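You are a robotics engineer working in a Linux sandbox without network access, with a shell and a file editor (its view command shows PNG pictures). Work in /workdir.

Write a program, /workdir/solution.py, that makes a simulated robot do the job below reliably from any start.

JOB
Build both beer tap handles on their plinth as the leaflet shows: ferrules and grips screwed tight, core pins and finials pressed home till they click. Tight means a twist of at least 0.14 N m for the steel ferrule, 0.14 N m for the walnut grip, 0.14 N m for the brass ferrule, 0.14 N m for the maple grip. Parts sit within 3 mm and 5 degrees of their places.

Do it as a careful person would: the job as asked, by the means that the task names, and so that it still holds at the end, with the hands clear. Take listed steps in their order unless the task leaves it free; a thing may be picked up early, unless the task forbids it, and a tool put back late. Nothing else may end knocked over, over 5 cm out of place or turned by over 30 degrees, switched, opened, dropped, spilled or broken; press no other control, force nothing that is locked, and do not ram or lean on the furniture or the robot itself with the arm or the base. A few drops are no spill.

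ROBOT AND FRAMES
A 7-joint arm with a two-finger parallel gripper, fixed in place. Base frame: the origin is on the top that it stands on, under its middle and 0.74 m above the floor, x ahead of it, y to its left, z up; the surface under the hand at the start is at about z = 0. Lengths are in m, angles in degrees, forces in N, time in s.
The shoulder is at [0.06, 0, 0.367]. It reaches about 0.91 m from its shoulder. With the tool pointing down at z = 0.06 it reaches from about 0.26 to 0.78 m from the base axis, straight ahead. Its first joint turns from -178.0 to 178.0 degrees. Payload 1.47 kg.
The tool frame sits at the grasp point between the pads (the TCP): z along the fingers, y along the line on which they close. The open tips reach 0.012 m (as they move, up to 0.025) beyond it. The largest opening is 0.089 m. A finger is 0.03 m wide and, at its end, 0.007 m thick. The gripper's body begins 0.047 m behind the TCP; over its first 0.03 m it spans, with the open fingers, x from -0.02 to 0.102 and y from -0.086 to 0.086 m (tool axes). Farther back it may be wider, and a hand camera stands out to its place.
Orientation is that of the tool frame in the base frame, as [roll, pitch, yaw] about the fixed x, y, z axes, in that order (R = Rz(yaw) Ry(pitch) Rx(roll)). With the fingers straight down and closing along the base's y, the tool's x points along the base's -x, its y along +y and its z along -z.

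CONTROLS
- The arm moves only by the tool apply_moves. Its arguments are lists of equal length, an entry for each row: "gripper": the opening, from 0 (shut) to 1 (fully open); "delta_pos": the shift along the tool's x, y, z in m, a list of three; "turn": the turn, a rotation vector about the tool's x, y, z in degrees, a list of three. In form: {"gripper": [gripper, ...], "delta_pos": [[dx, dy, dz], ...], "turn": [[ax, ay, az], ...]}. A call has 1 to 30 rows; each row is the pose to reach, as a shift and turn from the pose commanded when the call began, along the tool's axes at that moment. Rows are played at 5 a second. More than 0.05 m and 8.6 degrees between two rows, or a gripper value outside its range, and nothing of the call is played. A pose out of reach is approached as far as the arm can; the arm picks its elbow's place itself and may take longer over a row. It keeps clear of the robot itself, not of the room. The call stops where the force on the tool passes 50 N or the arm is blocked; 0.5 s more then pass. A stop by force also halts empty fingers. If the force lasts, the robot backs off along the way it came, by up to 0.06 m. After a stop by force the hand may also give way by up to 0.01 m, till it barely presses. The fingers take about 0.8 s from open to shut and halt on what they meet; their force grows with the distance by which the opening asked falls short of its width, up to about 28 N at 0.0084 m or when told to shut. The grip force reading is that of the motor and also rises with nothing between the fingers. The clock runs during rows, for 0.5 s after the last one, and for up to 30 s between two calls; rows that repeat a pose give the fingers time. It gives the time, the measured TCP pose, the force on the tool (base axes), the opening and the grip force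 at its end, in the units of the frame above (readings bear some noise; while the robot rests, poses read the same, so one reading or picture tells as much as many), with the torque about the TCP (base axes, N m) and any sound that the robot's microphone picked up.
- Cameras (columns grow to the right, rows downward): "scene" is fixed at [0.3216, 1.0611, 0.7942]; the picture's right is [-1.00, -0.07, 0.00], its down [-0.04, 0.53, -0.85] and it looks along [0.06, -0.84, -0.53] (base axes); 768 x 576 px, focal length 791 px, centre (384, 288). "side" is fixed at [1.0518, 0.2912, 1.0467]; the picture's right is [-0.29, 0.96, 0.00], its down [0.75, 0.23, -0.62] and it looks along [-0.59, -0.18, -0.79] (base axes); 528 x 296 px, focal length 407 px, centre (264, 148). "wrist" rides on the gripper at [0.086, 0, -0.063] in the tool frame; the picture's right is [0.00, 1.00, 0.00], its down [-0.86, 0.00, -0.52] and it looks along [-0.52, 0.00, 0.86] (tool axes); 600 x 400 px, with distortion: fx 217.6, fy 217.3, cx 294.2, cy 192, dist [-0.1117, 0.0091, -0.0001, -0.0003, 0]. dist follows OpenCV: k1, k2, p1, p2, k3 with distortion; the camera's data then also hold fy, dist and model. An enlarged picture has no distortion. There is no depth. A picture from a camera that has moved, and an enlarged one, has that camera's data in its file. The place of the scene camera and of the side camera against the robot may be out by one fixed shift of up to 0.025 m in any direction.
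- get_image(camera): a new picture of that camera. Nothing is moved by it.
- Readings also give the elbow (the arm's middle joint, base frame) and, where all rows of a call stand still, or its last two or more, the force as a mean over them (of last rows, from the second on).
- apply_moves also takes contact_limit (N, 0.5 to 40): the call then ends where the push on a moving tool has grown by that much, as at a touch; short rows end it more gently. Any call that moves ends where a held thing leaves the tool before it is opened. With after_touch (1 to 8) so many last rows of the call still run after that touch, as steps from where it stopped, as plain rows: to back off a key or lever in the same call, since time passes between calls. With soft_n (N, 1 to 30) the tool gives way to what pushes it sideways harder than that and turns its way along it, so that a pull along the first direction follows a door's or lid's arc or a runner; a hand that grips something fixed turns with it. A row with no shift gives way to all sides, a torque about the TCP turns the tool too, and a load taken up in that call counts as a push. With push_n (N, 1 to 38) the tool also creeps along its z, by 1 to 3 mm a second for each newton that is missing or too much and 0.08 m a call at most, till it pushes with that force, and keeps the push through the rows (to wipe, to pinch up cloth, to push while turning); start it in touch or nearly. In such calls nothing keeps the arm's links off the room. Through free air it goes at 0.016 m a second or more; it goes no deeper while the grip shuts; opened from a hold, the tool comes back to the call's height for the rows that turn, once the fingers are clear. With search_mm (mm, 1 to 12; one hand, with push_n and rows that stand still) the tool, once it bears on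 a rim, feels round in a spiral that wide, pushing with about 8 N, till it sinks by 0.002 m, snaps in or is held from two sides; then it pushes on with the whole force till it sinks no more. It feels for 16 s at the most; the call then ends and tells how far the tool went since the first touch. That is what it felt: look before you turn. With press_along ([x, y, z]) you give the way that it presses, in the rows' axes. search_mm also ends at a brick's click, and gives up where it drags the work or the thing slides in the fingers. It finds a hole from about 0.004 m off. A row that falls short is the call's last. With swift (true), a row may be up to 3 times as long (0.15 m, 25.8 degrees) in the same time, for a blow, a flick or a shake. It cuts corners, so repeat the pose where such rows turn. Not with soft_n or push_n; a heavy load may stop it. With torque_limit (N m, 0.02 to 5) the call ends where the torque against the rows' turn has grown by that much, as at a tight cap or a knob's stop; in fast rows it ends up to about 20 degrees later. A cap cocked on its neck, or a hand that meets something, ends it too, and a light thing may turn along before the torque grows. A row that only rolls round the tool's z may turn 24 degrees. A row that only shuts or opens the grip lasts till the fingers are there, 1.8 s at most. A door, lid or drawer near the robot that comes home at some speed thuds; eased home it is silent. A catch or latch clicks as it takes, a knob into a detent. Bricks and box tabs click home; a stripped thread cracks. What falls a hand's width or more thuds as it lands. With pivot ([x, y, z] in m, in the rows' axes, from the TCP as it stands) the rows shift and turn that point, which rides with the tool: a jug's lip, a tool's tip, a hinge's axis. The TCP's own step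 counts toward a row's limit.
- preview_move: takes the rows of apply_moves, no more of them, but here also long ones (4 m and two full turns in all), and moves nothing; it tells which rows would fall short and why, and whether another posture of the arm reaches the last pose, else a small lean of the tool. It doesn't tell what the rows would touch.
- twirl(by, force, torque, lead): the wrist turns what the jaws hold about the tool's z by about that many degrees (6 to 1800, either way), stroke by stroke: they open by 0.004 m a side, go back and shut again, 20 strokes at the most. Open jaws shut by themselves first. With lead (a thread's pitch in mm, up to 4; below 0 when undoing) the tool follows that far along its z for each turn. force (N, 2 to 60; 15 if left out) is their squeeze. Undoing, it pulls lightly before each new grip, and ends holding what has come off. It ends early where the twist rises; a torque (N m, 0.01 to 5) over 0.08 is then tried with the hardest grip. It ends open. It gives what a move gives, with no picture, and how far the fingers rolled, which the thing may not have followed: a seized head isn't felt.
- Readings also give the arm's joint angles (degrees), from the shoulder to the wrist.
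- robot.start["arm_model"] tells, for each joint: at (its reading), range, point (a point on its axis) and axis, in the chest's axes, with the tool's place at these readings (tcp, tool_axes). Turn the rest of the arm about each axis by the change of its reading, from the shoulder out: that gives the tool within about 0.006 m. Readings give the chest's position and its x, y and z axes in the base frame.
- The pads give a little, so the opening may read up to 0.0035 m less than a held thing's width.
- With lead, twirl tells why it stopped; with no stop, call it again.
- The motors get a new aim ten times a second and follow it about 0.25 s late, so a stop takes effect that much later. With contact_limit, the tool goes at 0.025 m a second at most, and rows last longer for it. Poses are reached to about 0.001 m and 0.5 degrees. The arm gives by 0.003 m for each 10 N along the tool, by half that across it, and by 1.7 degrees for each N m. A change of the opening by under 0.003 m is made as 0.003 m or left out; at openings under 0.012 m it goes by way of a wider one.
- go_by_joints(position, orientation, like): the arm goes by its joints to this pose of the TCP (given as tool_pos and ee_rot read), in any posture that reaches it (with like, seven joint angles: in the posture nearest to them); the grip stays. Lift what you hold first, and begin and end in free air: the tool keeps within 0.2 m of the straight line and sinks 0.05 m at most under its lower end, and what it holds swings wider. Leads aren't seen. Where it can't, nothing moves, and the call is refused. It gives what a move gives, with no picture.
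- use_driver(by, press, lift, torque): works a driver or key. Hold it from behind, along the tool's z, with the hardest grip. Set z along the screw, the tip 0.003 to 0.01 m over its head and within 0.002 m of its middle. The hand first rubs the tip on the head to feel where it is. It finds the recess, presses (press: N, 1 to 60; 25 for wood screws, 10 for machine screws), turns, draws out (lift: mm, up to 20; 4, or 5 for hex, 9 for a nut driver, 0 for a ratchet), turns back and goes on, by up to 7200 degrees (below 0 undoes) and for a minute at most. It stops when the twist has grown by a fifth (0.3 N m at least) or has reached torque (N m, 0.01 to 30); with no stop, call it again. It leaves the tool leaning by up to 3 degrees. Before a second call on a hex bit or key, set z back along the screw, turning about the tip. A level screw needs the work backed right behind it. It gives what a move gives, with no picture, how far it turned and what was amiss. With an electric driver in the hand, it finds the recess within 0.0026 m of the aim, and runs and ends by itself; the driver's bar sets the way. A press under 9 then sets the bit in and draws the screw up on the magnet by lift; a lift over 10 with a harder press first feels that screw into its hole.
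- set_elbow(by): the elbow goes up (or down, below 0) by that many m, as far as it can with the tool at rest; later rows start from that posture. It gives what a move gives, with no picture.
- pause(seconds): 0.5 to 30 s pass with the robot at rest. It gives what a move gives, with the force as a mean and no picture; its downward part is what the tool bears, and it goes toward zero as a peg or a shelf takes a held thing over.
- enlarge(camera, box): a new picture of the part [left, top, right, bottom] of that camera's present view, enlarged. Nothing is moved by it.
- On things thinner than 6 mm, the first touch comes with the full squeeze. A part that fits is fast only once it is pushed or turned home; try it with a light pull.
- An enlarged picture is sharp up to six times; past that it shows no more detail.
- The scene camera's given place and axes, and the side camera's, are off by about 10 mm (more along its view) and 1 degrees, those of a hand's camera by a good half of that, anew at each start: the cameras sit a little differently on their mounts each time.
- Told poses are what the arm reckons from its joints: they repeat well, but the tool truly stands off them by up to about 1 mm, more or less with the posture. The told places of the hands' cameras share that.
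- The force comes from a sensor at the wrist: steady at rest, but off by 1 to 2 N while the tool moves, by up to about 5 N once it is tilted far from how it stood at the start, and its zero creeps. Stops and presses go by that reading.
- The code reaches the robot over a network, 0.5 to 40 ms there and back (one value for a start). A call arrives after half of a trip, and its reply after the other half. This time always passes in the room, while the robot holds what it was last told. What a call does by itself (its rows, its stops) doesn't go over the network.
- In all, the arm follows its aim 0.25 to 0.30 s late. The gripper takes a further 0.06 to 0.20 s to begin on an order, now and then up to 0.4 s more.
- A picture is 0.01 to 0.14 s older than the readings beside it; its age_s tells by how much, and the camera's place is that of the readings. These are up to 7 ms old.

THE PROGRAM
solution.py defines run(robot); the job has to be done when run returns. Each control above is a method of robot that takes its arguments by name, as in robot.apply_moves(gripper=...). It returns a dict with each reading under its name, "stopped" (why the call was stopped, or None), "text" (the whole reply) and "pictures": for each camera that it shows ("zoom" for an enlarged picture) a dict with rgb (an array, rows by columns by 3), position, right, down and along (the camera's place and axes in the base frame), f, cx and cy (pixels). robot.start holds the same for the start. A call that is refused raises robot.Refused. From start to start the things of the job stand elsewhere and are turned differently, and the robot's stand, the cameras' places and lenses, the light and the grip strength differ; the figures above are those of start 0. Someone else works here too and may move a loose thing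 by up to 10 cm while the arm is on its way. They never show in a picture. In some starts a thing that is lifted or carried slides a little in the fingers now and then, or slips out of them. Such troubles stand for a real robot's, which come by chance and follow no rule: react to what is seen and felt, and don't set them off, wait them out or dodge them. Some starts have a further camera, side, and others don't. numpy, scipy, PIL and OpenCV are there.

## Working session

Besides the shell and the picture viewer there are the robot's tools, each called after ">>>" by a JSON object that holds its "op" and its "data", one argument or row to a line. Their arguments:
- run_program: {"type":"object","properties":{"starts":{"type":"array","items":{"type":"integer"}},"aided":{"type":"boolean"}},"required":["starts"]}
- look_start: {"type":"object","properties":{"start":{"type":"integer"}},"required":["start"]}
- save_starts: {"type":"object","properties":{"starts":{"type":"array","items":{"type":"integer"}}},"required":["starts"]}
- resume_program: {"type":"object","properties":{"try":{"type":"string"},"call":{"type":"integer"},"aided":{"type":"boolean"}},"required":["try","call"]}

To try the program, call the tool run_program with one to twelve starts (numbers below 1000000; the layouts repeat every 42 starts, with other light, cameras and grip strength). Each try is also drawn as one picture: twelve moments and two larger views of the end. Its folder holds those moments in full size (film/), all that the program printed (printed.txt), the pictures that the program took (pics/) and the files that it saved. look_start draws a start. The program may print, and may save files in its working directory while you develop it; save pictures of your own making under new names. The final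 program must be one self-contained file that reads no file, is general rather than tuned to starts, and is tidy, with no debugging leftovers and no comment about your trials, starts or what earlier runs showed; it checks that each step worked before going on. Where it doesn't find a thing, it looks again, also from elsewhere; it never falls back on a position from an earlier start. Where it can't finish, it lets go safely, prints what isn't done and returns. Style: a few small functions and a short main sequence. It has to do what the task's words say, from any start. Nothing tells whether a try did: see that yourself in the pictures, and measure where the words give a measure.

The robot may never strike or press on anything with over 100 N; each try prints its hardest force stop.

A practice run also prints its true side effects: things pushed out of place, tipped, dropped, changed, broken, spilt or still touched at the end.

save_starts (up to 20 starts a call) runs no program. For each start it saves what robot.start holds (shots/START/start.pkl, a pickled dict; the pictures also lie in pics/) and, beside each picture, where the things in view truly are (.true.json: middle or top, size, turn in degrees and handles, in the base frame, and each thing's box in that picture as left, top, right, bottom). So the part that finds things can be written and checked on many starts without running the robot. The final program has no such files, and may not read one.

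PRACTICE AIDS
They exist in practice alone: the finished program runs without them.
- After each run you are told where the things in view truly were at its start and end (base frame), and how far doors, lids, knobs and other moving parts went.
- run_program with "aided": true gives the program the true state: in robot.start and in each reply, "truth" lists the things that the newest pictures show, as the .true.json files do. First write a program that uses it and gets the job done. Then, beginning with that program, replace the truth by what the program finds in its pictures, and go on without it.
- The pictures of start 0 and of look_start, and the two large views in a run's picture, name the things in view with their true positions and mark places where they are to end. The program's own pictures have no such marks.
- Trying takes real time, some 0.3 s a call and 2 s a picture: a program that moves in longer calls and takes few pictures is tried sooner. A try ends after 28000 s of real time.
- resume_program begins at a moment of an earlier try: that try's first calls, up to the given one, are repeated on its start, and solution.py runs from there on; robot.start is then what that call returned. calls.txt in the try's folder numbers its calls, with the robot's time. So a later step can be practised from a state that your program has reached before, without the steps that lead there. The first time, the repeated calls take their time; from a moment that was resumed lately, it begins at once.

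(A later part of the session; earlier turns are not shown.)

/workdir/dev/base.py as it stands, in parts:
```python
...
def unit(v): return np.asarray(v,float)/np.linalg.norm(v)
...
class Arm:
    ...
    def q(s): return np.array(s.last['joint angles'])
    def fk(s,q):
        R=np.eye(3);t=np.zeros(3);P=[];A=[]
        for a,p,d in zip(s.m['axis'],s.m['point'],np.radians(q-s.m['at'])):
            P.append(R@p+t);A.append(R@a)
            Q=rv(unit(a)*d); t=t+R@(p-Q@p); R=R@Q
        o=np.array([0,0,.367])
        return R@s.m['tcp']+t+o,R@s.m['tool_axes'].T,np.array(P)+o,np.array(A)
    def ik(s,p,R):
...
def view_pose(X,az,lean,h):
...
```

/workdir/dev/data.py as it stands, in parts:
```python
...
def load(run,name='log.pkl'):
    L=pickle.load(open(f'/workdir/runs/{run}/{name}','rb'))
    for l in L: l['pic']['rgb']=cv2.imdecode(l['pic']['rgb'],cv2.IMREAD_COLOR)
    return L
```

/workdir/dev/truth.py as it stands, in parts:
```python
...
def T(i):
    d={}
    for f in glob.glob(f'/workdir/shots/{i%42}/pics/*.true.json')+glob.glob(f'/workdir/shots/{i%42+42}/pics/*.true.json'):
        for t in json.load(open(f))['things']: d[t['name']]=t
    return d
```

View /workdir/v/a.png

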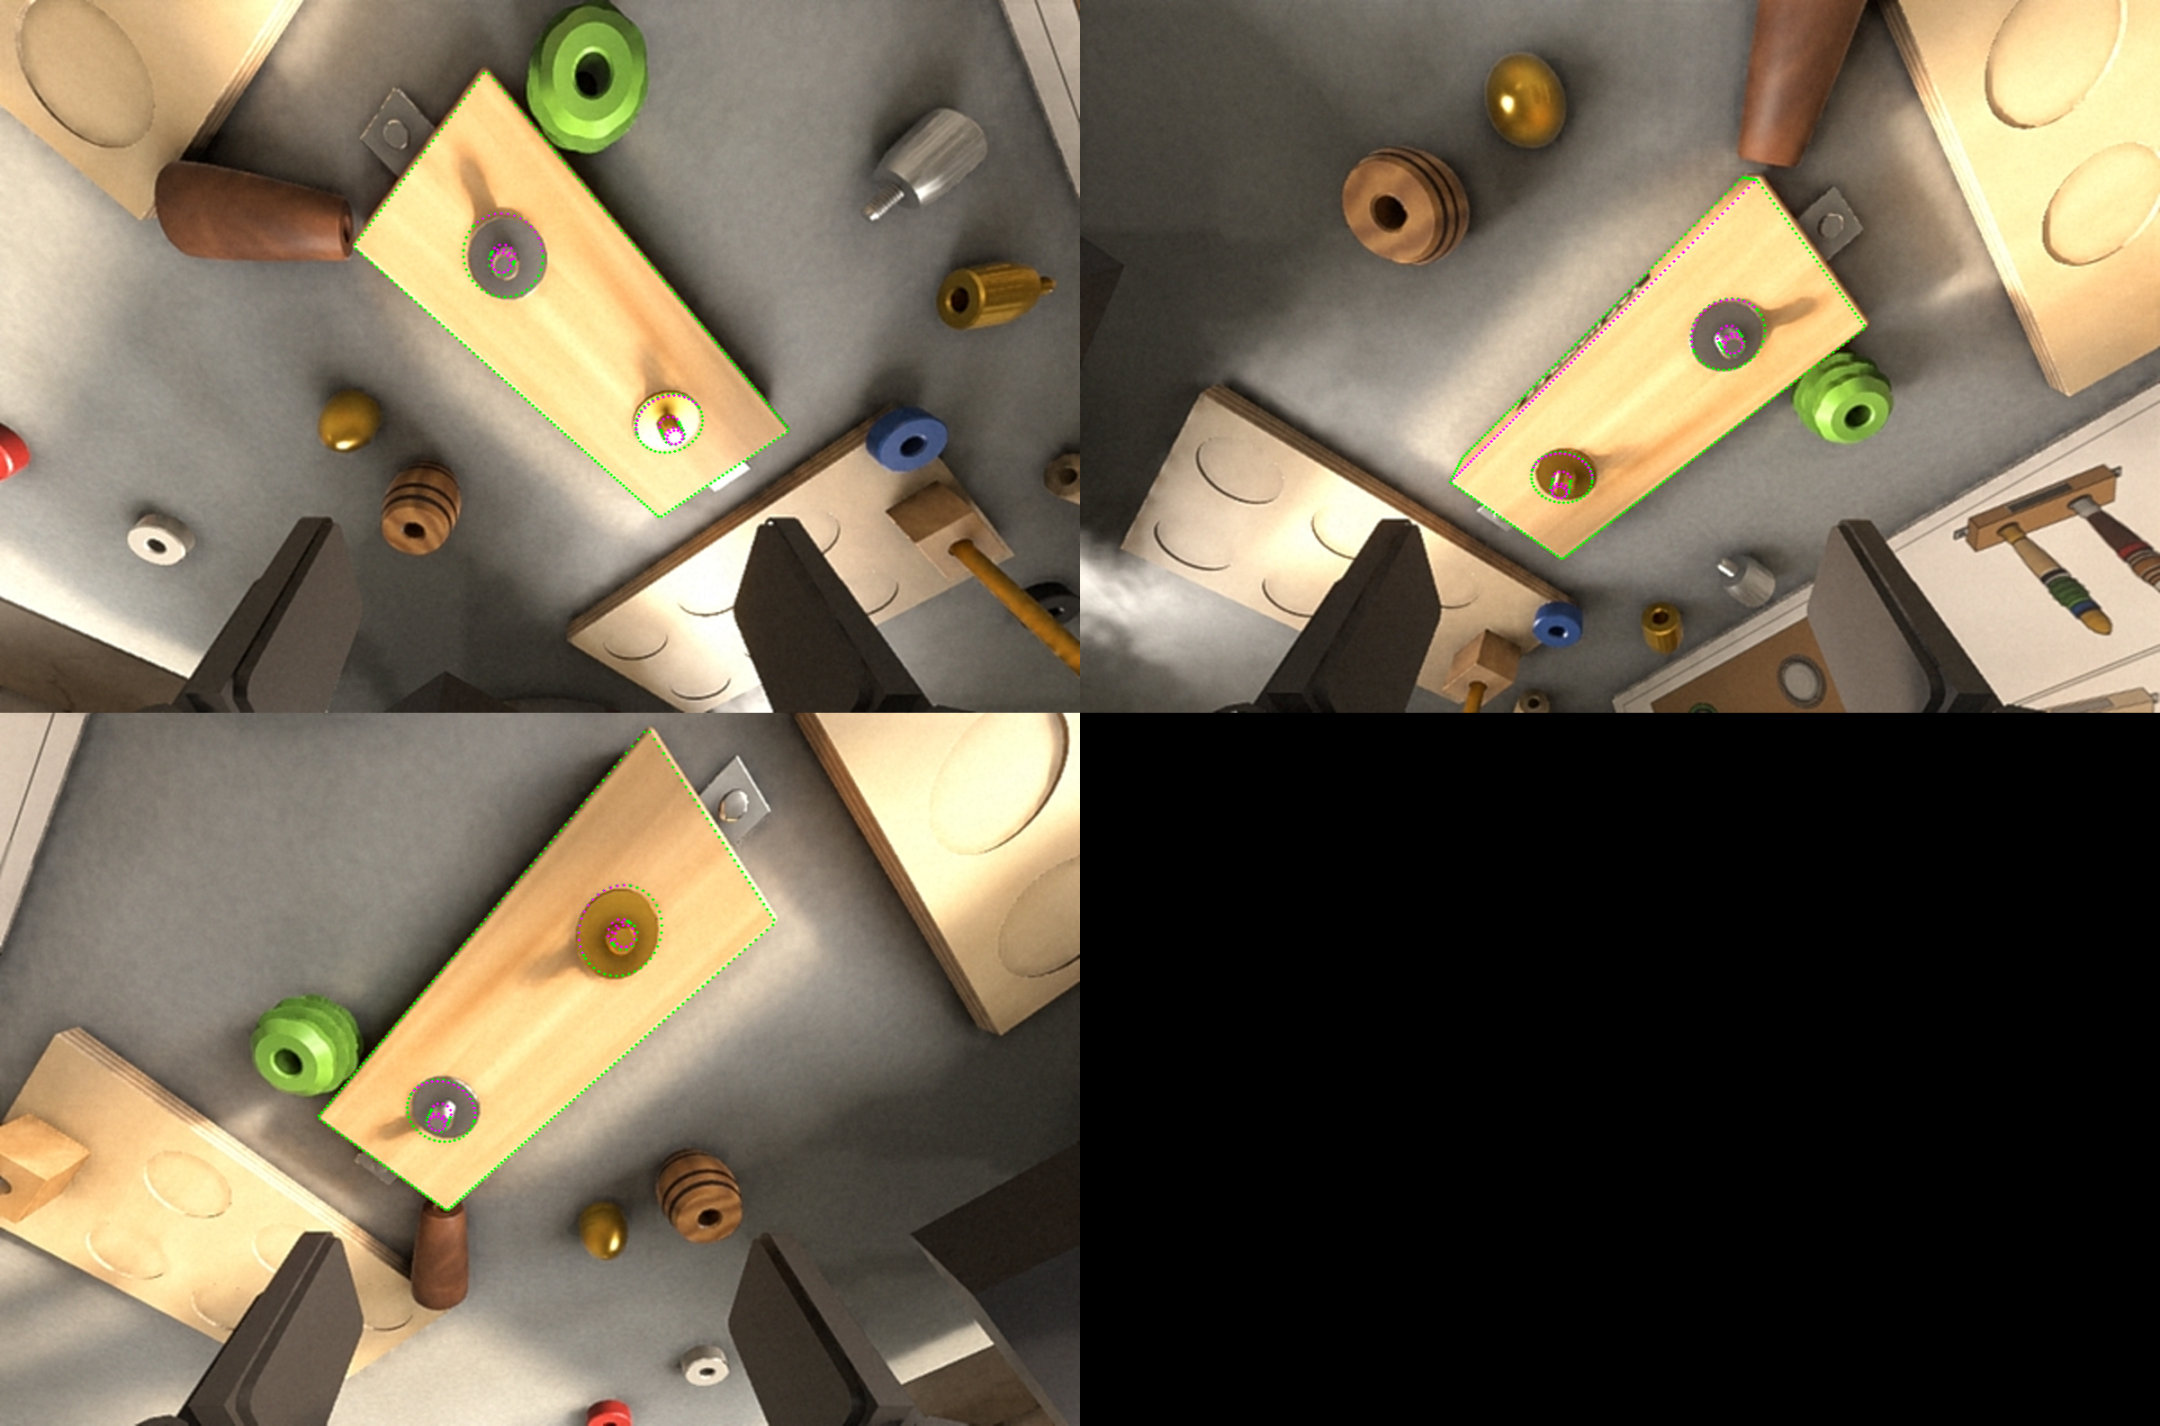

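```bash
cd /workdir; python3 - <<'E'
import sys; sys.path[:0]=['.','dev']
from base import *; from truth import T
import pickle
np.set_printoptions(precision=3,suppress=True,linewidth=200)
class Rb: start=pickle.load(open('shots/17/start.pkl','rb'))
a=Arm(Rb)
for s in (17,0):
  t=T(s)
  sp,b=[np.array(t[n+' core pin']['centre']) for n in('steel','brass')]
  u=unit(b-sp); v=np.array([-u[1],u[0],0]); o=(sp+b)/2-.08*v; o[2]=.02
  for n,tt in t.items():
    if 'rack' in n or 'leaf' in n: continue
    X=np.array(tt['centre']); d=o-.05*v-X; base=np.degrees(np.arctan2(d[1],d[0]))
    for k in(-65,65):
        p,R=view_pose(X,base+k,27,.4); q,e=a.ik(p,R)
        if q[1]<-25: print(n,p,q.round(0),round(e,4))
print(a.fk(np.zeros(7)))
E
```

```text
red collar [ 0.018 -0.231  0.353] [-100.  -40.    0.  145.   -0.   85.    0.] 0.0001
red collar [ 0.273 -0.125  0.353] [-30. -37.   0. 144.  -0.  83.   0.] 0.0
white collar [ 0.196 -0.227  0.316] [-59. -60.   0. 167.  -0.  57.   0.] 0.0
wooden barrel [ 0.287 -0.166  0.305] [-36. -66.   0. 175.  -0.  44.   0.] 0.0
steel ferrule [ 0.197 -0.227  0.315] [-59. -60.   0. 167.  -0.  56.   0.] 0.0
walnut grip [ 0.345 -0.217  0.299] [-37. -42.   0. 173.  -0.  13.   0.] 0.0
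steel core pin [ 0.286 -0.151  0.311] [-34. -63.   0. 171.  -0.  51.   0.] 0.0001
steel finial [ 0.049 -0.234  0.353] [-93. -40.   0. 145.  -0.  85.   0.] 0.0001
steel finial [ 0.321 -0.126  0.353] [-26. -28.   0. 137.  -0.  80.   0.] 0.0
maple grip [ 0.276 -0.205  0.298] [-43. -68.   0. 183.  -0.  30.   0.] 0.0
brass finial [ 0.097 -0.289  0.301] [-83. -68.   0. 180.  -0.  36.   0.] 0.0
red collar [0.216 0.228 0.308] [ 56. -64.   0. 173.  -0.  47.   0.] 0.0
white collar [0.295 0.161 0.304] [ 34. -67.   0. 177.  -0.  41.   0.] 0.0
wooden barrel [ 0.223 -0.204  0.318] [-51. -58.   0. 165.  -0.  59.   0.] 0.0
black collar [ 0.09  -0.261  0.318] [-84. -59.   0. 166.  -0.  59.   0.] 0.0
blue collar [ 0.28  -0.117  0.331] [-28. -51.   0. 157.  -0.  70.   0.] 0.0
wooden hop cone [0.266 0.114 0.351] [ 29. -41.   0. 146.  -0.  83.   0.] 0.0001
steel ferrule [0.28  0.137 0.321] [ 32. -57.   0. 164.  -0.  61.   0.] 0.0
walnut grip [ 0.21  -0.18   0.353] [-50. -40.   0. 145.  -0.  85.   0.] 0.0001
walnut grip [0.344 0.072 0.353] [ 14. -27.   0. 137.  -0.  80.   0.] 0.0
steel core pin [0.426 0.113 0.309] [ 17. -31.   0. 156.  -0.  32.   0.] 0.0
brass ferrule [ 0.187 -0.23   0.318] [-61. -59.   0. 166.  -0.  58.   0.] 0.0
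maple grip [ 0.142 -0.237  0.329] [-71. -52.   0. 158.  -0.  69.   0.] 0.0
brass core pin [ 0.159 -0.242  0.318] [-68. -58.   0. 165.  -0.  59.   0.] 0.0
brass finial [-0.019 -0.239  0.328] [-108.  -53.    0.  159.   -0.   68.    0.] 0.0
(array([-0.041,  0.   ,  1.249]), array([[-1., -0., -0.],
       [ 0., -1.,  0.],
       [-0.,  0.,  1.]]), array([[ 0.06 ,  0.   ,  0.367],
       [ 0.06 ,  0.   ,  0.367],
       [ 0.06 ,  0.   ,  0.66 ],
       [ 0.112, -0.   ,  0.66 ],
       [ 0.035, -0.   ,  1.003],
       [ 0.035, -0.   ,  1.003],
       [-0.041, -0.   ,  1.1  ]]), array([[ 0.,  0.,  1.],
       [-0.,  1.,  0.],
       [ 0.,  0.,  1.],
       [ 0.,  1.,  0.],
       [-0.,  0.,  1.],
       [ 0.,  1., -0.],
       [-0.,  0.,  1.]]))
```

```bash
cd /workdir; ls; ls dev src runs; cat src/a_head.py src/b_shape.py src/c_models.py src/d_view.py
```

```text
dev
mont.py
pics
runs
shots
solution.py
src
start0
tab.py
v
dev:
ba.py
base.py
data.py
over.py
p1.py
p2.py
truth.py

runs:
004_start2
005_start2
006_start0
006_start17
006_start5

src:
a_head.py
b_shape.py
c_models.py
d_view.py
"""Builds the two beer tap handles on their plinth, in the order of the leaflet.

Things are found by fitting the outlines of their known shapes to pictures of the hand camera. A part that lies is
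stood up on a free spot first, so that every part is fitted with the fingers pointing down its axis.
"""
import itertools

import cv2
import numpy as np
from numpy.linalg import norm
from scipy import ndimage
from scipy.spatial.transform import Rotation

MM = 0.001
X, Y, Z = np.eye(3)


# ---------------------------------------------------------------- geometry

def unit(v):
    return v / np.maximum(norm(v, axis=-1, keepdims=True), 1e-12)


def turn(axis, degrees):
    return Rotation.from_rotvec(np.multiply.outer(np.radians(degrees), axis)).as_matrix()


def heading(v):
    return np.degrees(np.arctan2(v[1], v[0]))


def level(degrees):
    return turn(Z, degrees) @ X


def angle(a, b):
    return np.degrees(np.arccos(np.clip(np.sum(unit(a) * unit(b), axis=-1), -1, 1)))


def frame_along(axis):
    """A rotation whose z is the given axis."""
    side = unit(np.cross(Y if abs(axis[1]) < 0.9 else X, axis))
    return np.column_stack([side, np.cross(axis, side), axis])


def grid(*ranges):
    return np.stack(np.meshgrid(*ranges, indexing="ij"), -1).reshape(-1, len(ranges))


def span(reach, step):
    return np.arange(-round(reach / step), round(reach / step) + 1) * step


class Shape:
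    """Boxes (low corner, high corner) and turned profiles (origin, [(radius, height), ...]), given in mm."""

    def __init__(self, boxes=(), lathes=(), step=1.5):
        self.boxes = [np.array(box) * MM for box in boxes]
        self.lathes = [(np.array(origin) * MM, np.array(profile) * MM) for origin, profile in lathes]
        self.step = step * MM
        edges = [edge for box in self.boxes for edge in self.box_edges(*box)]
        edges += [ring for lathe in self.lathes for ring in self.rings(*lathe)]
        self.point, self.tangent, self.face_a, self.face_b = np.concatenate(edges, axis=1)
        self.sharp = angle(self.face_a, self.face_b) > 28
        self.walls = np.array([wall for lathe in self.lathes for wall in self.wall_samples(*lathe)]).reshape(-1, 6)

    def box_edges(self, low, high):
        for along, side_a, side_b in itertools.product(range(3), (0, 1), (0, 1)):
            a, b = (along + 1) % 3, (along + 2) % 3
            places = np.arange(low[along] + self.step / 2, high[along], self.step)
            edge = np.zeros((4, len(places), 3))
            edge[0, :, along], edge[0, :, a], edge[0, :, b] = places, (low, high)[side_a][a], (low, high)[side_b][b]
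            edge[1, :, along], edge[2, :, a], edge[3, :, b] = 1, 2 * side_a - 1, 2 * side_b - 1
            yield edge

    def rings(self, origin, profile):
        faces = unit(np.diff(profile, axis=0))[:, ::-1] * [1, -1]
        for (radius, height), below, above in zip(profile[1:-1], faces, faces[1:]):
            out = level(np.linspace(0, 360, max(12, int(2 * np.pi * radius / self.step)), endpoint=False))
            yield np.array([origin + radius * out + height * Z, np.cross(Z, out),
                            below[0] * out + below[1] * Z, above[0] * out + above[1] * Z])

    def wall_samples(self, origin, profile):
        for start, end in zip(profile, profile[1:]):
            outward, upward = unit(end - start)[::-1] * [1, -1]
            count = max(1, round(norm(end - start) / self.step))
            for share in (np.arange(count) + 0.5) / count if outward > 0.1 else ():
                radius, height = start + share * (end - start)
                yield *(origin + height * Z), radius, outward, upward

    def inside(self, points):
        """Which points lie in the solid; holes count as filled."""
        found = np.zeros(points.shape[:-1], bool)
        for low, high in self.boxes:
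            found |= np.all((points > low) & (points < high), axis=-1)
        for origin, profile in self.lathes:
            rim = profile[profile[:, 1].argmin():len(profile) - profile[::-1, 1].argmax()]
            local = points - origin
            found |= np.hypot(local[..., 0], local[..., 1]) < np.interp(local[..., 2], *rim.T[::-1], left=0, right=0)
        return found

    def outline(self, eye):
        """Points, tangents and (on the silhouette only) outward normals of the edges seen from eye."""
        sight = eye - self.point
        sees_a, sees_b = np.sum(sight * self.face_a, 1) > 0, np.sum(sight * self.face_b, 1) > 0
        rim = sees_a != sees_b
        keep = rim | (sees_a & self.sharp)
        parts = [(self.point[keep], self.tangent[keep], ((self.face_a + self.face_b) * rim[:, None])[keep])]
        centre, (radius, outward, upward) = self.walls[:, :3], self.walls[:, 3:].T
        sight = eye - centre
        cosine = (radius * outward - upward * sight[:, 2]) / (outward * norm(sight[:, :2], axis=1) + 1e-9)
        ok = abs(cosine) < 1
        for side in (-1, 1):
            bearing = np.arctan2(sight[ok, 1], sight[ok, 0]) + side * np.arccos(cosine[ok])
            out = np.column_stack([np.cos(bearing), np.sin(bearing), 0 * bearing])
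            parts.append((centre[ok] + radius[ok, None] * out, outward[ok, None] * Z - upward[ok, None] * out,
                          outward[ok, None] * out + upward[ok, None] * Z))
        point, tangent, normal = (np.concatenate(column) for column in zip(*parts))
        ray = point + unit(eye - point) * (np.array([1.5, 4, 8, 13, 20, 30]) * MM)[:, None, None] + normal * 0.3 * MM
        seen = ~self.inside(ray).any(0)
        return point[seen], tangent[seen], normal[seen]

    def surface(self):
        """Points all over the solid, for keeping clear of it."""
        clouds = [grid(*(np.linspace(a, b, int((b - a) / (4 * MM)) + 2) for a, b in zip(low, high)))
                  for low, high in self.boxes]
        clouds = [c[((c == c.min(0)) | (c == c.max(0))).any(1)] for c in clouds]
        ring = level(np.arange(0, 360, 18))
        clouds += [wall[:3] + wall[3] * ring for wall in self.walls[::2]] + [self.point[::2]]
        return np.concatenate(clouds)


def turned(*profile):
    """A turned part; the profile runs from the middle of the foot round to the middle of the top."""
    heights = [height for _, height in profile]
    shape = Shape(lathes=[((0, 0, -max(heights) / 2), profile)])
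    shape.length, shape.radius = max(heights) * MM, max(radius for radius, _ in profile) * MM
    return shape


def collar(radius):
    return turned((5.3, 3), (5.3, 0), (radius, 0), (radius, 12), (5.3, 12), (5.3, 9))
def plinth(L=200,W=80,H=24,D=110,rd=16,hd=1.5,rs=4.7,hs=13):
    stud=[(0,0),(rd,0),(rd,hd),(rs,hd),(rs,hs-1),(rs-1,hs),(0,hs)]
    return Shape([((-L/2,-W/2,0),(L/2,W/2,H))],[((s*D/2,0,H),stud) for s in(-1,1)],step=2.5)
def rack(bx=17,by=14,y0=98,rr=20.5,x=35,y1=-88,dy=62):
    return Shape([((-70,-120,0),(70,120,14)),((-bx,y0-by,14),(bx,y0+by,40))],[((s*x,y1+dy*j,14),[(rr+3,0),(rr,0),(rr,-1)][::-1][::-1]) for s in(-1,1) for j in range(3)][:0],step=3)

# ---------------------------------------------------------------- pictures

class View:
    """An enlarged (distortion-free) picture of the hand camera; mount is the camera's error, shared by all views."""

    def __init__(self, picture, mount):
        axes = np.column_stack([picture["right"], picture["down"], picture["along"]])
        self.told_axes, self.told_eye = Rotation.from_matrix(axes).as_matrix(), np.array(picture["position"])
        self.mount, self.f = mount, picture["f"]
        self.middle = np.array([picture["cx"], picture["cy"]]) - 0.5
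        self.size = np.array(picture["rgb"].shape[1::-1])
        red, green, blue = np.log(picture["rgb"].astype(np.float32) + 12).transpose(2, 0, 1)
        self.tones = cv2.GaussianBlur(np.dstack([(red + 2 * green + blue) / 4, red - green, blue - green]), (0, 0), 0.9)
        dx, dy = (cv2.Sobel(self.tones, cv2.CV_32F, *order) / 8 for order in ((1, 0), (0, 1)))
        power = np.sum(dx * dx + dy * dy, axis=2)
        self.faint = max(0.012, 2.5 * float(np.sqrt(np.median(power))))
        doubled = np.dstack([np.sum(dx * dx - dy * dy, axis=2), 2 * np.sum(dx * dy, axis=2)])
        across = np.arctan2(doubled[..., 1], doubled[..., 0]) / 2
        step = np.dstack([np.cos(across), np.sin(across)])
        pixels = np.dstack(np.meshgrid(*map(np.arange, self.size)))
        crest = (power >= self.read(power, pixels + step)) & (power > self.read(power, pixels - step))
        self.crests = doubled * (crest / (power + self.faint ** 2))[..., None].astype(np.float32)
        self.blurred = {}

    @property
    def axes(self):
        return self.told_axes @ Rotation.from_rotvec(self.mount[:3]).as_matrix()

    @property
    def eye(self):
        return self.told_eye + self.told_axes @ self.mount[3:]

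    def project(self, points):
        local = (points - self.eye) @ self.axes
        return self.middle + self.f * local[..., :2] / np.maximum(local[..., 2:], 0.01)

    def pixel_size(self, point):
        return max((point - self.eye) @ self.axes[:, 2], 0.01) / self.f

    def shows(self, pixels, margin=2):
        return np.all((pixels > margin) & (pixels < self.size - 1 - margin), axis=-1)

    @staticmethod
    def read(image, pixels):
        flat = pixels.reshape(-1, 2).astype(np.float32)
        flat = np.pad(flat, ((0, -len(flat) % 512), (0, 0))).reshape(-1, 512, 2)
        values = cv2.remap(image, flat, None, cv2.INTER_LINEAR)
        return values.reshape(-1, *image.shape[2:])[:pixels.size // 2].reshape(pixels.shape[:-1] + image.shape[2:])

    def edges(self, blur):
        """Edge directions as doubled angles, of length 1 on a clear edge and spread over blur pixels."""
        blur = max(1.0, round(2 * blur) / 2)
        if blur not in self.blurred:
            spread = cv2.GaussianBlur(self.crests, (0, 0), blur) * (2.5 * blur)
            self.blurred[blur] = spread / np.maximum(norm(spread, axis=2, keepdims=True), 1)
        return self.blurred[blur]

    def outline(self, shape, rotation, place):
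        """The shape's outline: points, their unit normals in the picture, and which lie on the silhouette."""
        point, tangent, outward = (v @ rotation.T for v in shape.outline((self.eye - place) @ rotation))
        pixel, along, out = self.project(place + point + MM * np.array([0 * point, tangent, outward]))
        normal = unit(along - pixel)[:, ::-1] * [1, -1]
        normal *= np.where(np.sum(normal * (out - pixel), axis=1) < 0, -1, 1)[:, None]
        return place + point, normal, outward.any(axis=1)

    def edge_match(self, pixels, normals, blur):
        doubled = np.column_stack([normals[:, 0] ** 2 - normals[:, 1] ** 2, 2 * normals[:, 0] * normals[:, 1]])
        return np.einsum("...nk,nk->...n", self.read(self.edges(blur), pixels), doubled.astype(np.float32))

    def edge_offsets(self, pixels, normals, reach):
        """How far along each normal the likeliest edge lies, in pixels, and how clear it is."""
        steps = span(reach + 2, 1)
        lanes = np.array([-1.5, 0, 1.5])[:, None, None, None] * (normals[:, ::-1] * [1, -1])[:, None]
        tones = self.read(self.tones, pixels[:, None] + steps[:, None] * normals[:, None] + lanes).mean(0)
        slope = norm(tones[:, 2:] - tones[:, :-2], axis=2) / 2
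        before, here, after = slope[:, :-2], slope[:, 1:-1], slope[:, 2:]
        offset = steps[2:-2] + (before - after) / np.minimum(2 * (before - 2 * here + after), -1e-9)
        clear = here / (here + 1.5 * self.faint) * ((here >= before) & (here > after) & (here > 0.4 * self.faint))
        best = np.arange(len(pixels)), np.argmax(clear * np.exp(-(steps[2:-2] / reach) ** 2), axis=1)
        return offset[best] * (clear[best] > 0), clear[best]


# ---------------------------------------------------------------- fitting shapes to pictures

class Thing:
    """A shape at a pose; freedom holds, as rows, the turns and shifts that a fit may give it."""

    def __init__(self, name, shape, place, rotation, freedom=np.eye(6)):
        self.name, self.shape, self.place, self.rotation, self.freedom = name, shape, place, rotation, freedom
        self.score = 0.0

    @property
    def axis(self):
        return self.rotation[:, 2]

    def at(self, local):
        return self.place + local @ self.rotation.T


ON_BENCH = np.eye(6)[[2, 3, 4]]


def edge_equations(thing, view, slip, reach):
    """Linear equations that draw the outline onto the edges; columns: thing's twist, mount's twist, view's slip."""
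    points, normals, _ = view.outline(thing.shape, thing.rotation, thing.place)
    pixels, size = view.project(points) + slip * view.f, view.pixel_size(thing.place)
    reach = max(reach / size, 1.5)
    seen = view.shows(pixels, reach + 3)
    if seen.sum() < 10:
        return np.zeros((0, 14)), np.zeros(0)
    points, normals = points[seen], normals[seen]
    offset, clear = view.edge_offsets(pixels[seen], normals, reach)
    local = (points - view.eye) @ view.axes
    pull = np.column_stack([normals, -np.sum(normals * local[:, :2], axis=1) / local[:, 2]]) / local[:, 2:]
    world = pull @ view.axes.T
    rows = np.hstack([np.cross(points - thing.place, world), world, -np.cross(local, pull), -pull, normals]) * view.f
    weight = np.sqrt(clear / (1 + (3 * offset / reach) ** 2)) / max(reach, 2)
    return rows * weight[:, None], offset * weight


def fit(things, views, reaches, calibrate=False):
    """Move the things (and, if asked, the camera's mount) till their outlines lie on the pictures' edges."""
    starts = np.cumsum([6 + 2 * len(views)] + [len(thing.freedom) for thing in things])
    slips, mount = np.zeros((len(views), 2)), views[0].mount
    prior = np.r_[np.array([0.01] * 3 + [0.007] * 3) * (1 if calibrate else 1e-5), np.full(slips.size, 0.0015)] ** -2
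    for reach in reaches:
        matrix = np.diag(np.r_[prior, np.concatenate([t.freedom ** 2 @ ([20] * 3 + [2e4] * 3) for t in things])])
        target = np.r_[-prior * np.r_[mount * calibrate, slips.ravel()], np.zeros(starts[-1] - starts[0])]
        for (i, thing), (k, view) in itertools.product(enumerate(things), enumerate(views)):
            rows, offsets = edge_equations(thing, view, slips[k], reach * MM)
            rows = np.hstack([rows[:, :6] @ thing.freedom.T, rows[:, 6:]])
            columns = np.r_[starts[i]:starts[i + 1], 0:6, 6 + 2 * k, 7 + 2 * k]
            matrix[np.ix_(columns, columns)] += rows.T @ rows
            target[columns] += rows.T @ offsets
        step = np.linalg.solve(matrix, target)
        mount += step[:6] * calibrate
        slips += step[6:starts[0]].reshape(-1, 2)
        for i, thing in enumerate(things):
            twist = step[starts[i]:starts[i + 1]] @ thing.freedom
            thing.rotation = Rotation.from_rotvec(twist[:3]).as_matrix() @ thing.rotation
            thing.place = thing.place + twist[3:]
    for thing in things:
        thing.score = np.mean(np.concatenate([outline_match(thing, *pair) for pair in zip(views, slips)] + [[0]]))
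    return slips


def outline_match(thing, view, slip):
    points, normals, _ = view.outline(thing.shape, thing.rotation, thing.place)
    pixels = view.project(points) + slip * view.f
    return view.edge_match(pixels, normals, 0.5 * MM / view.pixel_size(thing.place))[view.shows(pixels)]


def search(shape, views, rotations, places, blur, samples=60):
    """How well the outline matches the pictures' edges, for each rotation (rows) and place (columns)."""
    centre = places.mean(0)
    total, count = np.zeros((2, len(rotations), len(places)))
    for view, (i, rotation) in itertools.product(views, enumerate(rotations)):
        points, normals, _ = view.outline(shape, rotation, centre)
        some = np.linspace(0, len(points) - 1, samples).astype(int)
        pixels = view.project(points[some] - centre + places[:, None])
        total[i] += view.edge_match(pixels, normals[some], blur / view.pixel_size(centre)).sum(1)
        count[i] += view.shows(pixels).sum(1)
    return total / (count + samples / 4)
```

```bash
cd /workdir; cat dev/base.py dev/p2.py dev/data.py dev/truth.py dev/over.py mont.py
```

```text
import numpy as np, cv2, pickle
from scipy.spatial.transform import Rotation as Rot
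def rv(v): return Rot.from_rotvec(v).as_matrix()
def unit(v): return np.asarray(v,float)/np.linalg.norm(v)
def down(yaw,tilt=0):
    "tool x toward yaw (deg); tilt>0 raises the camera side"
    return Rot.from_euler('z',yaw,degrees=True).as_matrix()@np.diag([1.,-1,-1])@Rot.from_euler('y',tilt,degrees=True).as_matrix()
class Arm:
    def __init__(s,robot):
        s.r=robot; s.last=robot.start; s.m={k:np.array(v) for k,v in robot.start['arm_model'].items()} if 'arm_model' in robot.start else None
        s.g=robot.start['grip_width']/0.0888; s.log=[]
    def call(s,name,**k):
        r=getattr(s.r,name)(**k)
        if 'tool_pos' in r: s.last=r
        return r
    @property
    def p(s): return np.array(s.last['tool_pos'])
    @property
    def R(s): return Rot.from_euler('xyz',s.last['ee_rot'],degrees=True).as_matrix()
    @property
    def q(s): return np.array(s.last['joint angles'])
    def fk(s,q):
        R=np.eye(3);t=np.zeros(3);P=[];A=[]
        for a,p,d in zip(s.m['axis'],s.m['point'],np.radians(q-s.m['at'])):
            P.append(R@p+t);A.append(R@a)
            Q=rv(unit(a)*d); t=t+R@(p-Q@p); R=R@Q
        o=np.array([0,0,.367])
        return R@s.m['tcp']+t+o,R@s.m['tool_axes'].T,np.array(P)+o,np.array(A)
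    def ik(s,p,R):
        az=np.degrees(np.arctan2(p[1],p[0]-.06)); q=np.array([az,10,0,120,0,60,0.])
        _,R0,_,_=s.fk(q); d=R0.T@R; q[6]=np.degrees(np.arctan2(d[1,0]-d[0,1],d[0,0]+d[1,1]))
        free=[0,1,3,4,5,6]
        for i in range(80):
            t,Rq,P,A=s.fk(q); e=np.r_[p-t,.3*Rot.from_matrix(R@Rq.T).as_rotvec()]
            if np.linalg.norm(e)<1e-4: break
            J=np.c_[np.cross(A,t-P),.3*A].T[:,free]
            q[free]+=np.clip(np.degrees(np.linalg.solve(J.T@J+1e-4*np.eye(6),J.T@e)),-15,15)
        q[6]=(q[6]+180)%360-180
        return q,np.linalg.norm(e)
    def joints(s,p,R):
        q,e=s.ik(np.array(p),R)
        return s.call('go_by_joints',position=[float(x) for x in p],orientation=Rot.from_matrix(R).as_euler('xyz',degrees=True).tolist(),like=q.tolist())
    def move(s,p=None,R=None,g=None,step=.04,hold=0,**k):
        p=s.p if p is None else np.array(p,float); R=s.R if R is None else R
        if g is not None: s.g=g
        while True:
            d=s.R.T@(p-s.p); w=Rot.from_matrix(s.R.T@R).as_rotvec(degrees=True)
            n=int(max(np.linalg.norm(d)/step,np.linalg.norm(w)/8))+1
            f=np.minimum(np.arange(1,n+1+hold)/n,1)[:30,None]
            r=s.call('apply_moves',gripper=[float(s.g)]*len(f),delta_pos=(f*d).tolist(),turn=(f*w).tolist(),**k)
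            if n<=30 or r['stopped']: return r
    def snap(s,tag,cam='wrist',box=None):
        r=s.r.enlarge(camera=cam,box=[float(x) for x in box]) if box is not None else s.r.get_image(camera=cam)
        pic=r['pictures']['zoom' if box is not None else cam]
        s.log.append(dict(tag=tag,cam=cam,pic=pic,p=s.p,R=s.R,q=s.q,w=s.last['grip_width'],truth=r.get('truth')))
        return r
    def save(s,name='log.pkl'):
        for l in s.log: l['pic']=dict(l['pic'],rgb=cv2.imencode('.png',l['pic']['rgb'])[1])
        pickle.dump(s.log,open(name,'wb'))
def project(c,X):
    d=np.asarray(X)-c['position']; z=d@c['along']
    x,y=d@c['right']/z,d@c['down']/z
    if 'dist' in c:
        r2=x*x+y*y; k=1+c['dist'][0]*r2+c['dist'][1]*r2*r2; x,y=x*k,y*k
    return np.stack([c['cx']+c['f']*x,c['cy']+c.get('fy',c['f'])*y],-1)
def wrist_box(arm,X,half):
    R=arm.R; c=dict(position=arm.p+R@[.086,0,-.063],right=R@[0,1,0],down=R@[-.856,0,-.517],along=R@[-.517,0,.856],f=217.6,cx=294.2,cy=192,dist=[-.1117,.0091])
    u,v=project(c,X); h=max(34,217*half/np.linalg.norm(X-c['position']))
    return [u-1.5*h,v-h,u+1.5*h,v+h]
def view_pose(X,az,lean,h):
    "tool pose that puts the camera at height h, leaning `lean` deg from vertical toward azimuth az as seen from X"
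    C=np.array([*(X[:2]+(h-X[2])*np.tan(np.radians(lean))*np.array([np.cos(np.radians(az)),np.sin(np.radians(az))])),h])
    b=np.array([.06,0]); r=np.linalg.norm(C[:2]-b); e=(C[:2]-b)/r
    C[:2]=b+e*np.clip(r,.33,.72)
    d=X-C; yaw=np.degrees(np.arctan2(e[1],e[0]))
    tilt=np.degrees(np.arctan2(d[:2]@e,-d[2]))+15
    R=down(yaw,np.clip(tilt,-10,50))
    return C-R@[.086,0,-.063],R
def run(robot):
    import time
    t0=time.time()
    a=Arm(robot); rng=np.random.default_rng(int(robot.start['tool_pos'][0]*1e4))
    T={t['name']:t for t in robot.start['truth']}
    for c,p in robot.start['pictures'].items(): a.log.append(dict(tag='start',cam=c,pic=p,p=a.p,R=a.R,q=a.q,w=.0888,truth=robot.start['truth']))
    s,b=[np.array(T[n+' core pin']['centre']) for n in('steel','brass')]
    u=unit(b-s); v=np.array([-u[1],u[0],0]); o=(s+b)/2-.08*v; o[2]=.02
    a.move([*a.p[:2],.4])
    az=np.degrees(np.arctan2(o[1],o[0]-.06))+rng.uniform(-8,8)
    R=down(az,14); a.joints(np.array([.06+.33*np.cos(np.radians(az)),.33*np.sin(np.radians(az)),.52]),R); a.snap('over'); a.snap('over',box=[100,0,500,240])
    ua=np.degrees(np.arctan2(u[1],u[0]))
    def look(tag,X,az,lean,h,half):
        p,R=view_pose(X,az,lean,h)
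        try: a.joints(p,R)
        except robot.Refused as e: print(tag,'refused',p,e); return
        a.r.pause(seconds=.5)
        if a.last['stopped']: print(tag,a.last['stopped'])
        bx=np.array(wrist_box(a,X,half)); bx=np.clip(bx,0,[600,400,600,400])
        try: a.snap(tag,box=bx)
        except robot.Refused as e: print(tag,'refused',bx,e)
    for du,dv in((-.28,.08),(0,.08),(.28,.08),(.28,-.16),(0,-.16),(-.28,-.16)):
        X=o+du*u+dv*v
        inward=ua+180*(du>0)
        for az,lean in (((inward,22),(ua-90*np.sign(dv),15)) if du else ((ua,18),(ua+180,18))):
            look('survey',X,az,lean,.46,.2)
    for n,t in T.items():
        if 'rack' in n or 'leaf' in n: continue
        X=np.array(t['centre'])+rng.normal(0,.004,3); d=o-.05*v-X; base=np.degrees(np.arctan2(d[1],d[0]))
        for k in(-65,65): look(n,X,base+k,27,.40,.06 if 'pin' not in n else .08)
    print('time',time.time()-t0)
    a.save()
import pickle,cv2,numpy as np,glob
def load(run,name='log.pkl'):
    L=pickle.load(open(f'/workdir/runs/{run}/{name}','rb'))
    for l in L: l['pic']['rgb']=cv2.imdecode(l['pic']['rgb'],cv2.IMREAD_COLOR)
    return L
import json,glob,numpy as np
def T(i):
    d={}
    for f in glob.glob(f'/workdir/shots/{i%42}/pics/*.true.json')+glob.glob(f'/workdir/shots/{i%42+42}/pics/*.true.json'):
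        for t in json.load(open(f))['things']: d[t['name']]=t
    return d
import sys; sys.path[:0]=['/workdir','/workdir/dev']
import glob
exec(''.join(open(f).read() for f in sorted(glob.glob('/workdir/src/[a-d]_*.py'))))
from data import load
from mont import mont
np.set_printoptions(precision=4,suppress=True,linewidth=200)
def mkviews(L,mount,tags):
    V=[]
    for l in L:
        if l['cam']=='wrist' and 'dist' not in l['pic'] and l['tag'] in tags:
            v=View(l['pic'],mount); v.rgb=l['pic']['rgb']; v.l=l; V.append(v)
    return V
def draw(v,things,slip=np.zeros(2),s=2,crop=None,txt=''):
    im=cv2.resize(v.rgb[...,::-1],None,fx=s,fy=s,interpolation=cv2.INTER_CUBIC)
    for t in things:
        p,n,sil=v.outline(t.shape,t.rotation,t.place)
        for (x,y),q in zip((v.project(p)+slip*v.f+.5)*s-.5,sil):
            if abs(x)<1e4 and abs(y)<1e4: cv2.circle(im,(int(x*8),int(y*8)),8 if s>1.2 else 4,(0,255,0) if q else (255,0,255),-1,cv2.LINE_AA,3)
    if crop:
        c=(v.project(things[0].place)+.5)*s; h=crop/v.pixel_size(things[0].place)*s
        im=cv2.warpAffine(im,np.array([[200/h,0,200-c[0]*200/h],[0,200/h,200-c[1]*200/h]]),(400,400))
    cv2.putText(im,txt,(4,16),0,.55,(0,255,255),1,cv2.LINE_AA)
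    return im
import sys,cv2,numpy as np
def mont(ims,cols,out,scale=1):
    h=max(i.shape[0] for i in ims); w=max(i.shape[1] for i in ims)
    rows=-(-len(ims)//cols)
    M=np.zeros((rows*h,cols*w,3),np.uint8)
    for k,i in enumerate(ims):
        M[k//cols*h:k//cols*h+i.shape[0],k%cols*w:k%cols*w+i.shape[1]]=i
    if scale!=1: M=cv2.resize(M,None,fx=scale,fy=scale,interpolation=cv2.INTER_AREA if scale<1 else cv2.INTER_CUBIC)
    cv2.imwrite(out,M)
if __name__=='__main__':
    mont([cv2.imread(f) for f in sys.argv[4:]],int(sys.argv[2]),sys.argv[1],float(sys.argv[3]))
```

View /workdir/start0/pics/000_scene.png

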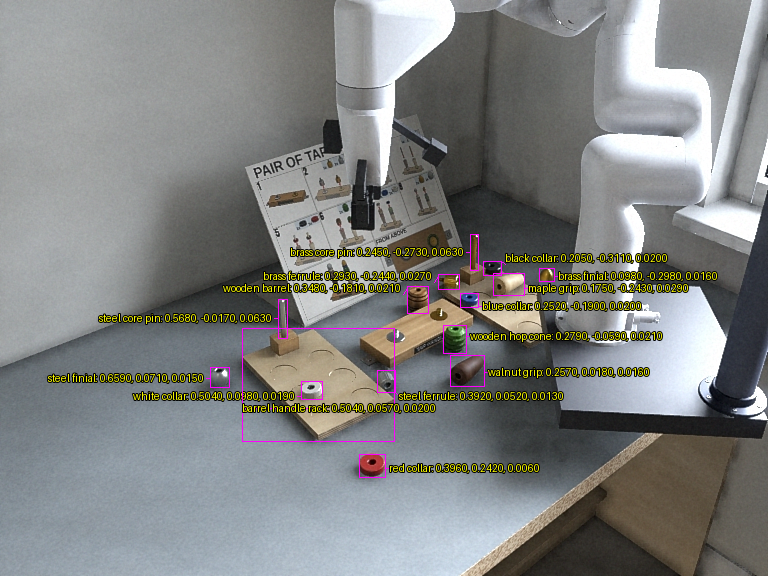

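```bash
cd /workdir; python3 - <<'E'
import sys; sys.path.insert(0,'dev')
from truth import T
for n,t in T(2).items(): print(n,t['centre'],t.get('yaw'),t.get('tilt'), {k:v for k,v in t.items() if k not in('name','centre','yaw','tilt','size','box')})
from data import load
L=load('005_start2')
for i,l in enumerate(L): print(i,l['tag'],l['cam'],l['p'],l['pic']['rgb'].shape,l['pic']['f'])
E
ls runs/005_start2 runs/006_start0; ls v
```

```text
red collar [0.033, 0.464, 0.006] -12.0 0 {'foot_top_z': [0.0, 0.012]}
white collar [0.036, 0.368, 0.006] 105.0 0 {'foot_top_z': [0.0, 0.012]}
wooden barrel [0.182, 0.278, 0.021] -63.0 0 {'foot_top_z': [0.0, 0.042]}
black collar [0.398, -0.076, 0.006] 135.0 0 {'foot_top_z': [0.0, 0.012]}
blue collar [0.384, 0.134, 0.02] 102.0 0 {'foot_top_z': [0.014, 0.026]}
wooden hop cone [0.368, 0.352, 0.021] 57.0 0 {'foot_top_z': [0.0, 0.042]}
steel ferrule [0.438, 0.242, 0.013] -176.0 90 {'foot_top_z': [0.0, 0.026]}
walnut grip [0.248, 0.41, 0.015] -125.0 85 {'foot_top_z': [-0.008, 0.038]}
steel core pin [0.434, 0.503, 0.063] 87.0 0 {'foot_top_z': [0.014, 0.112]}
steel finial [0.474, 0.554, 0.015] -87.0 0 {'foot_top_z': [0.0, 0.029]}
brass ferrule [0.447, 0.17, 0.013] -34.0 90 {'foot_top_z': [0.0, 0.026]}
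maple grip [0.455, 0.018, 0.016] 153.0 85 {'foot_top_z': [-0.005, 0.036]}
brass core pin [0.373, 0.071, 0.063] 92.0 0 {'foot_top_z': [0.014, 0.112]}
brass finial [0.19, 0.334, 0.016] -13.0 0 {'foot_top_z': [0.0, 0.032]}
hop handle rack [0.275, 0.067, 0.02] -88.0 0 {'foot_top_z': [0.0, 0.04]}
tap handle leaflet [0.582, 0.29, 0.133] -89.0 0 {'foot_top_z': [0.0, 0.265]}
barrel handle rack [0.336, 0.508, 0.02] -93.0 0 {'foot_top_z': [0.0, 0.04]}
0 xz scene [0.1493 0.4495 0.1499] (576, 768, 3) 1347.1
1 xz scene [0.1493 0.4495 0.1499] (576, 768, 3) 2886.5
2 yz scene [0.1504 0.4504 0.1506] (576, 768, 3) 1347.1
3 yz scene [0.1504 0.4504 0.1506] (576, 768, 3) 2886.5
4 open wrist [0.1504 0.4504 0.1506] (400, 600, 3) 217.6
5 yz scene [0.1503 0.4503 0.1504] (576, 768, 3) 2886.0
6 g4 wrist [0.1503 0.4503 0.1504] (400, 600, 3) 217.6
7 yz scene [0.1503 0.4503 0.1504] (576, 768, 3) 2886.0
8 g0 wrist [0.1503 0.4503 0.1504] (400, 600, 3) 217.6
9 survey wrist [0.2718 0.212  0.3797] (400, 600, 3) 217.6
10 survey wrist [0.4048 0.0597 0.3793] (400, 600, 3) 217.6
11 survey wrist [0.1198 0.3448 0.3802] (400, 600, 3) 217.6
12 plinth wrist [0.2864 0.2904 0.156 ] (396, 600, 3) 264.0
13 plinth wrist [0.2852 0.2898 0.1549] (396, 600, 3) 260.3
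14 plinth wrist [0.2849 0.2903 0.1547] (396, 600, 3) 259.8
runs/005_start2:
calls.txt
film
film.png
log.pkl
pics
printed.txt
solution.py

runs/006_start0:
calls.txt
film
film.png
log.pkl
pics
printed.txt
solution.py
a.png
b.png
m0.png
m1.png
t0.png
t12.png
t2.png
t28.png
t6.png
```

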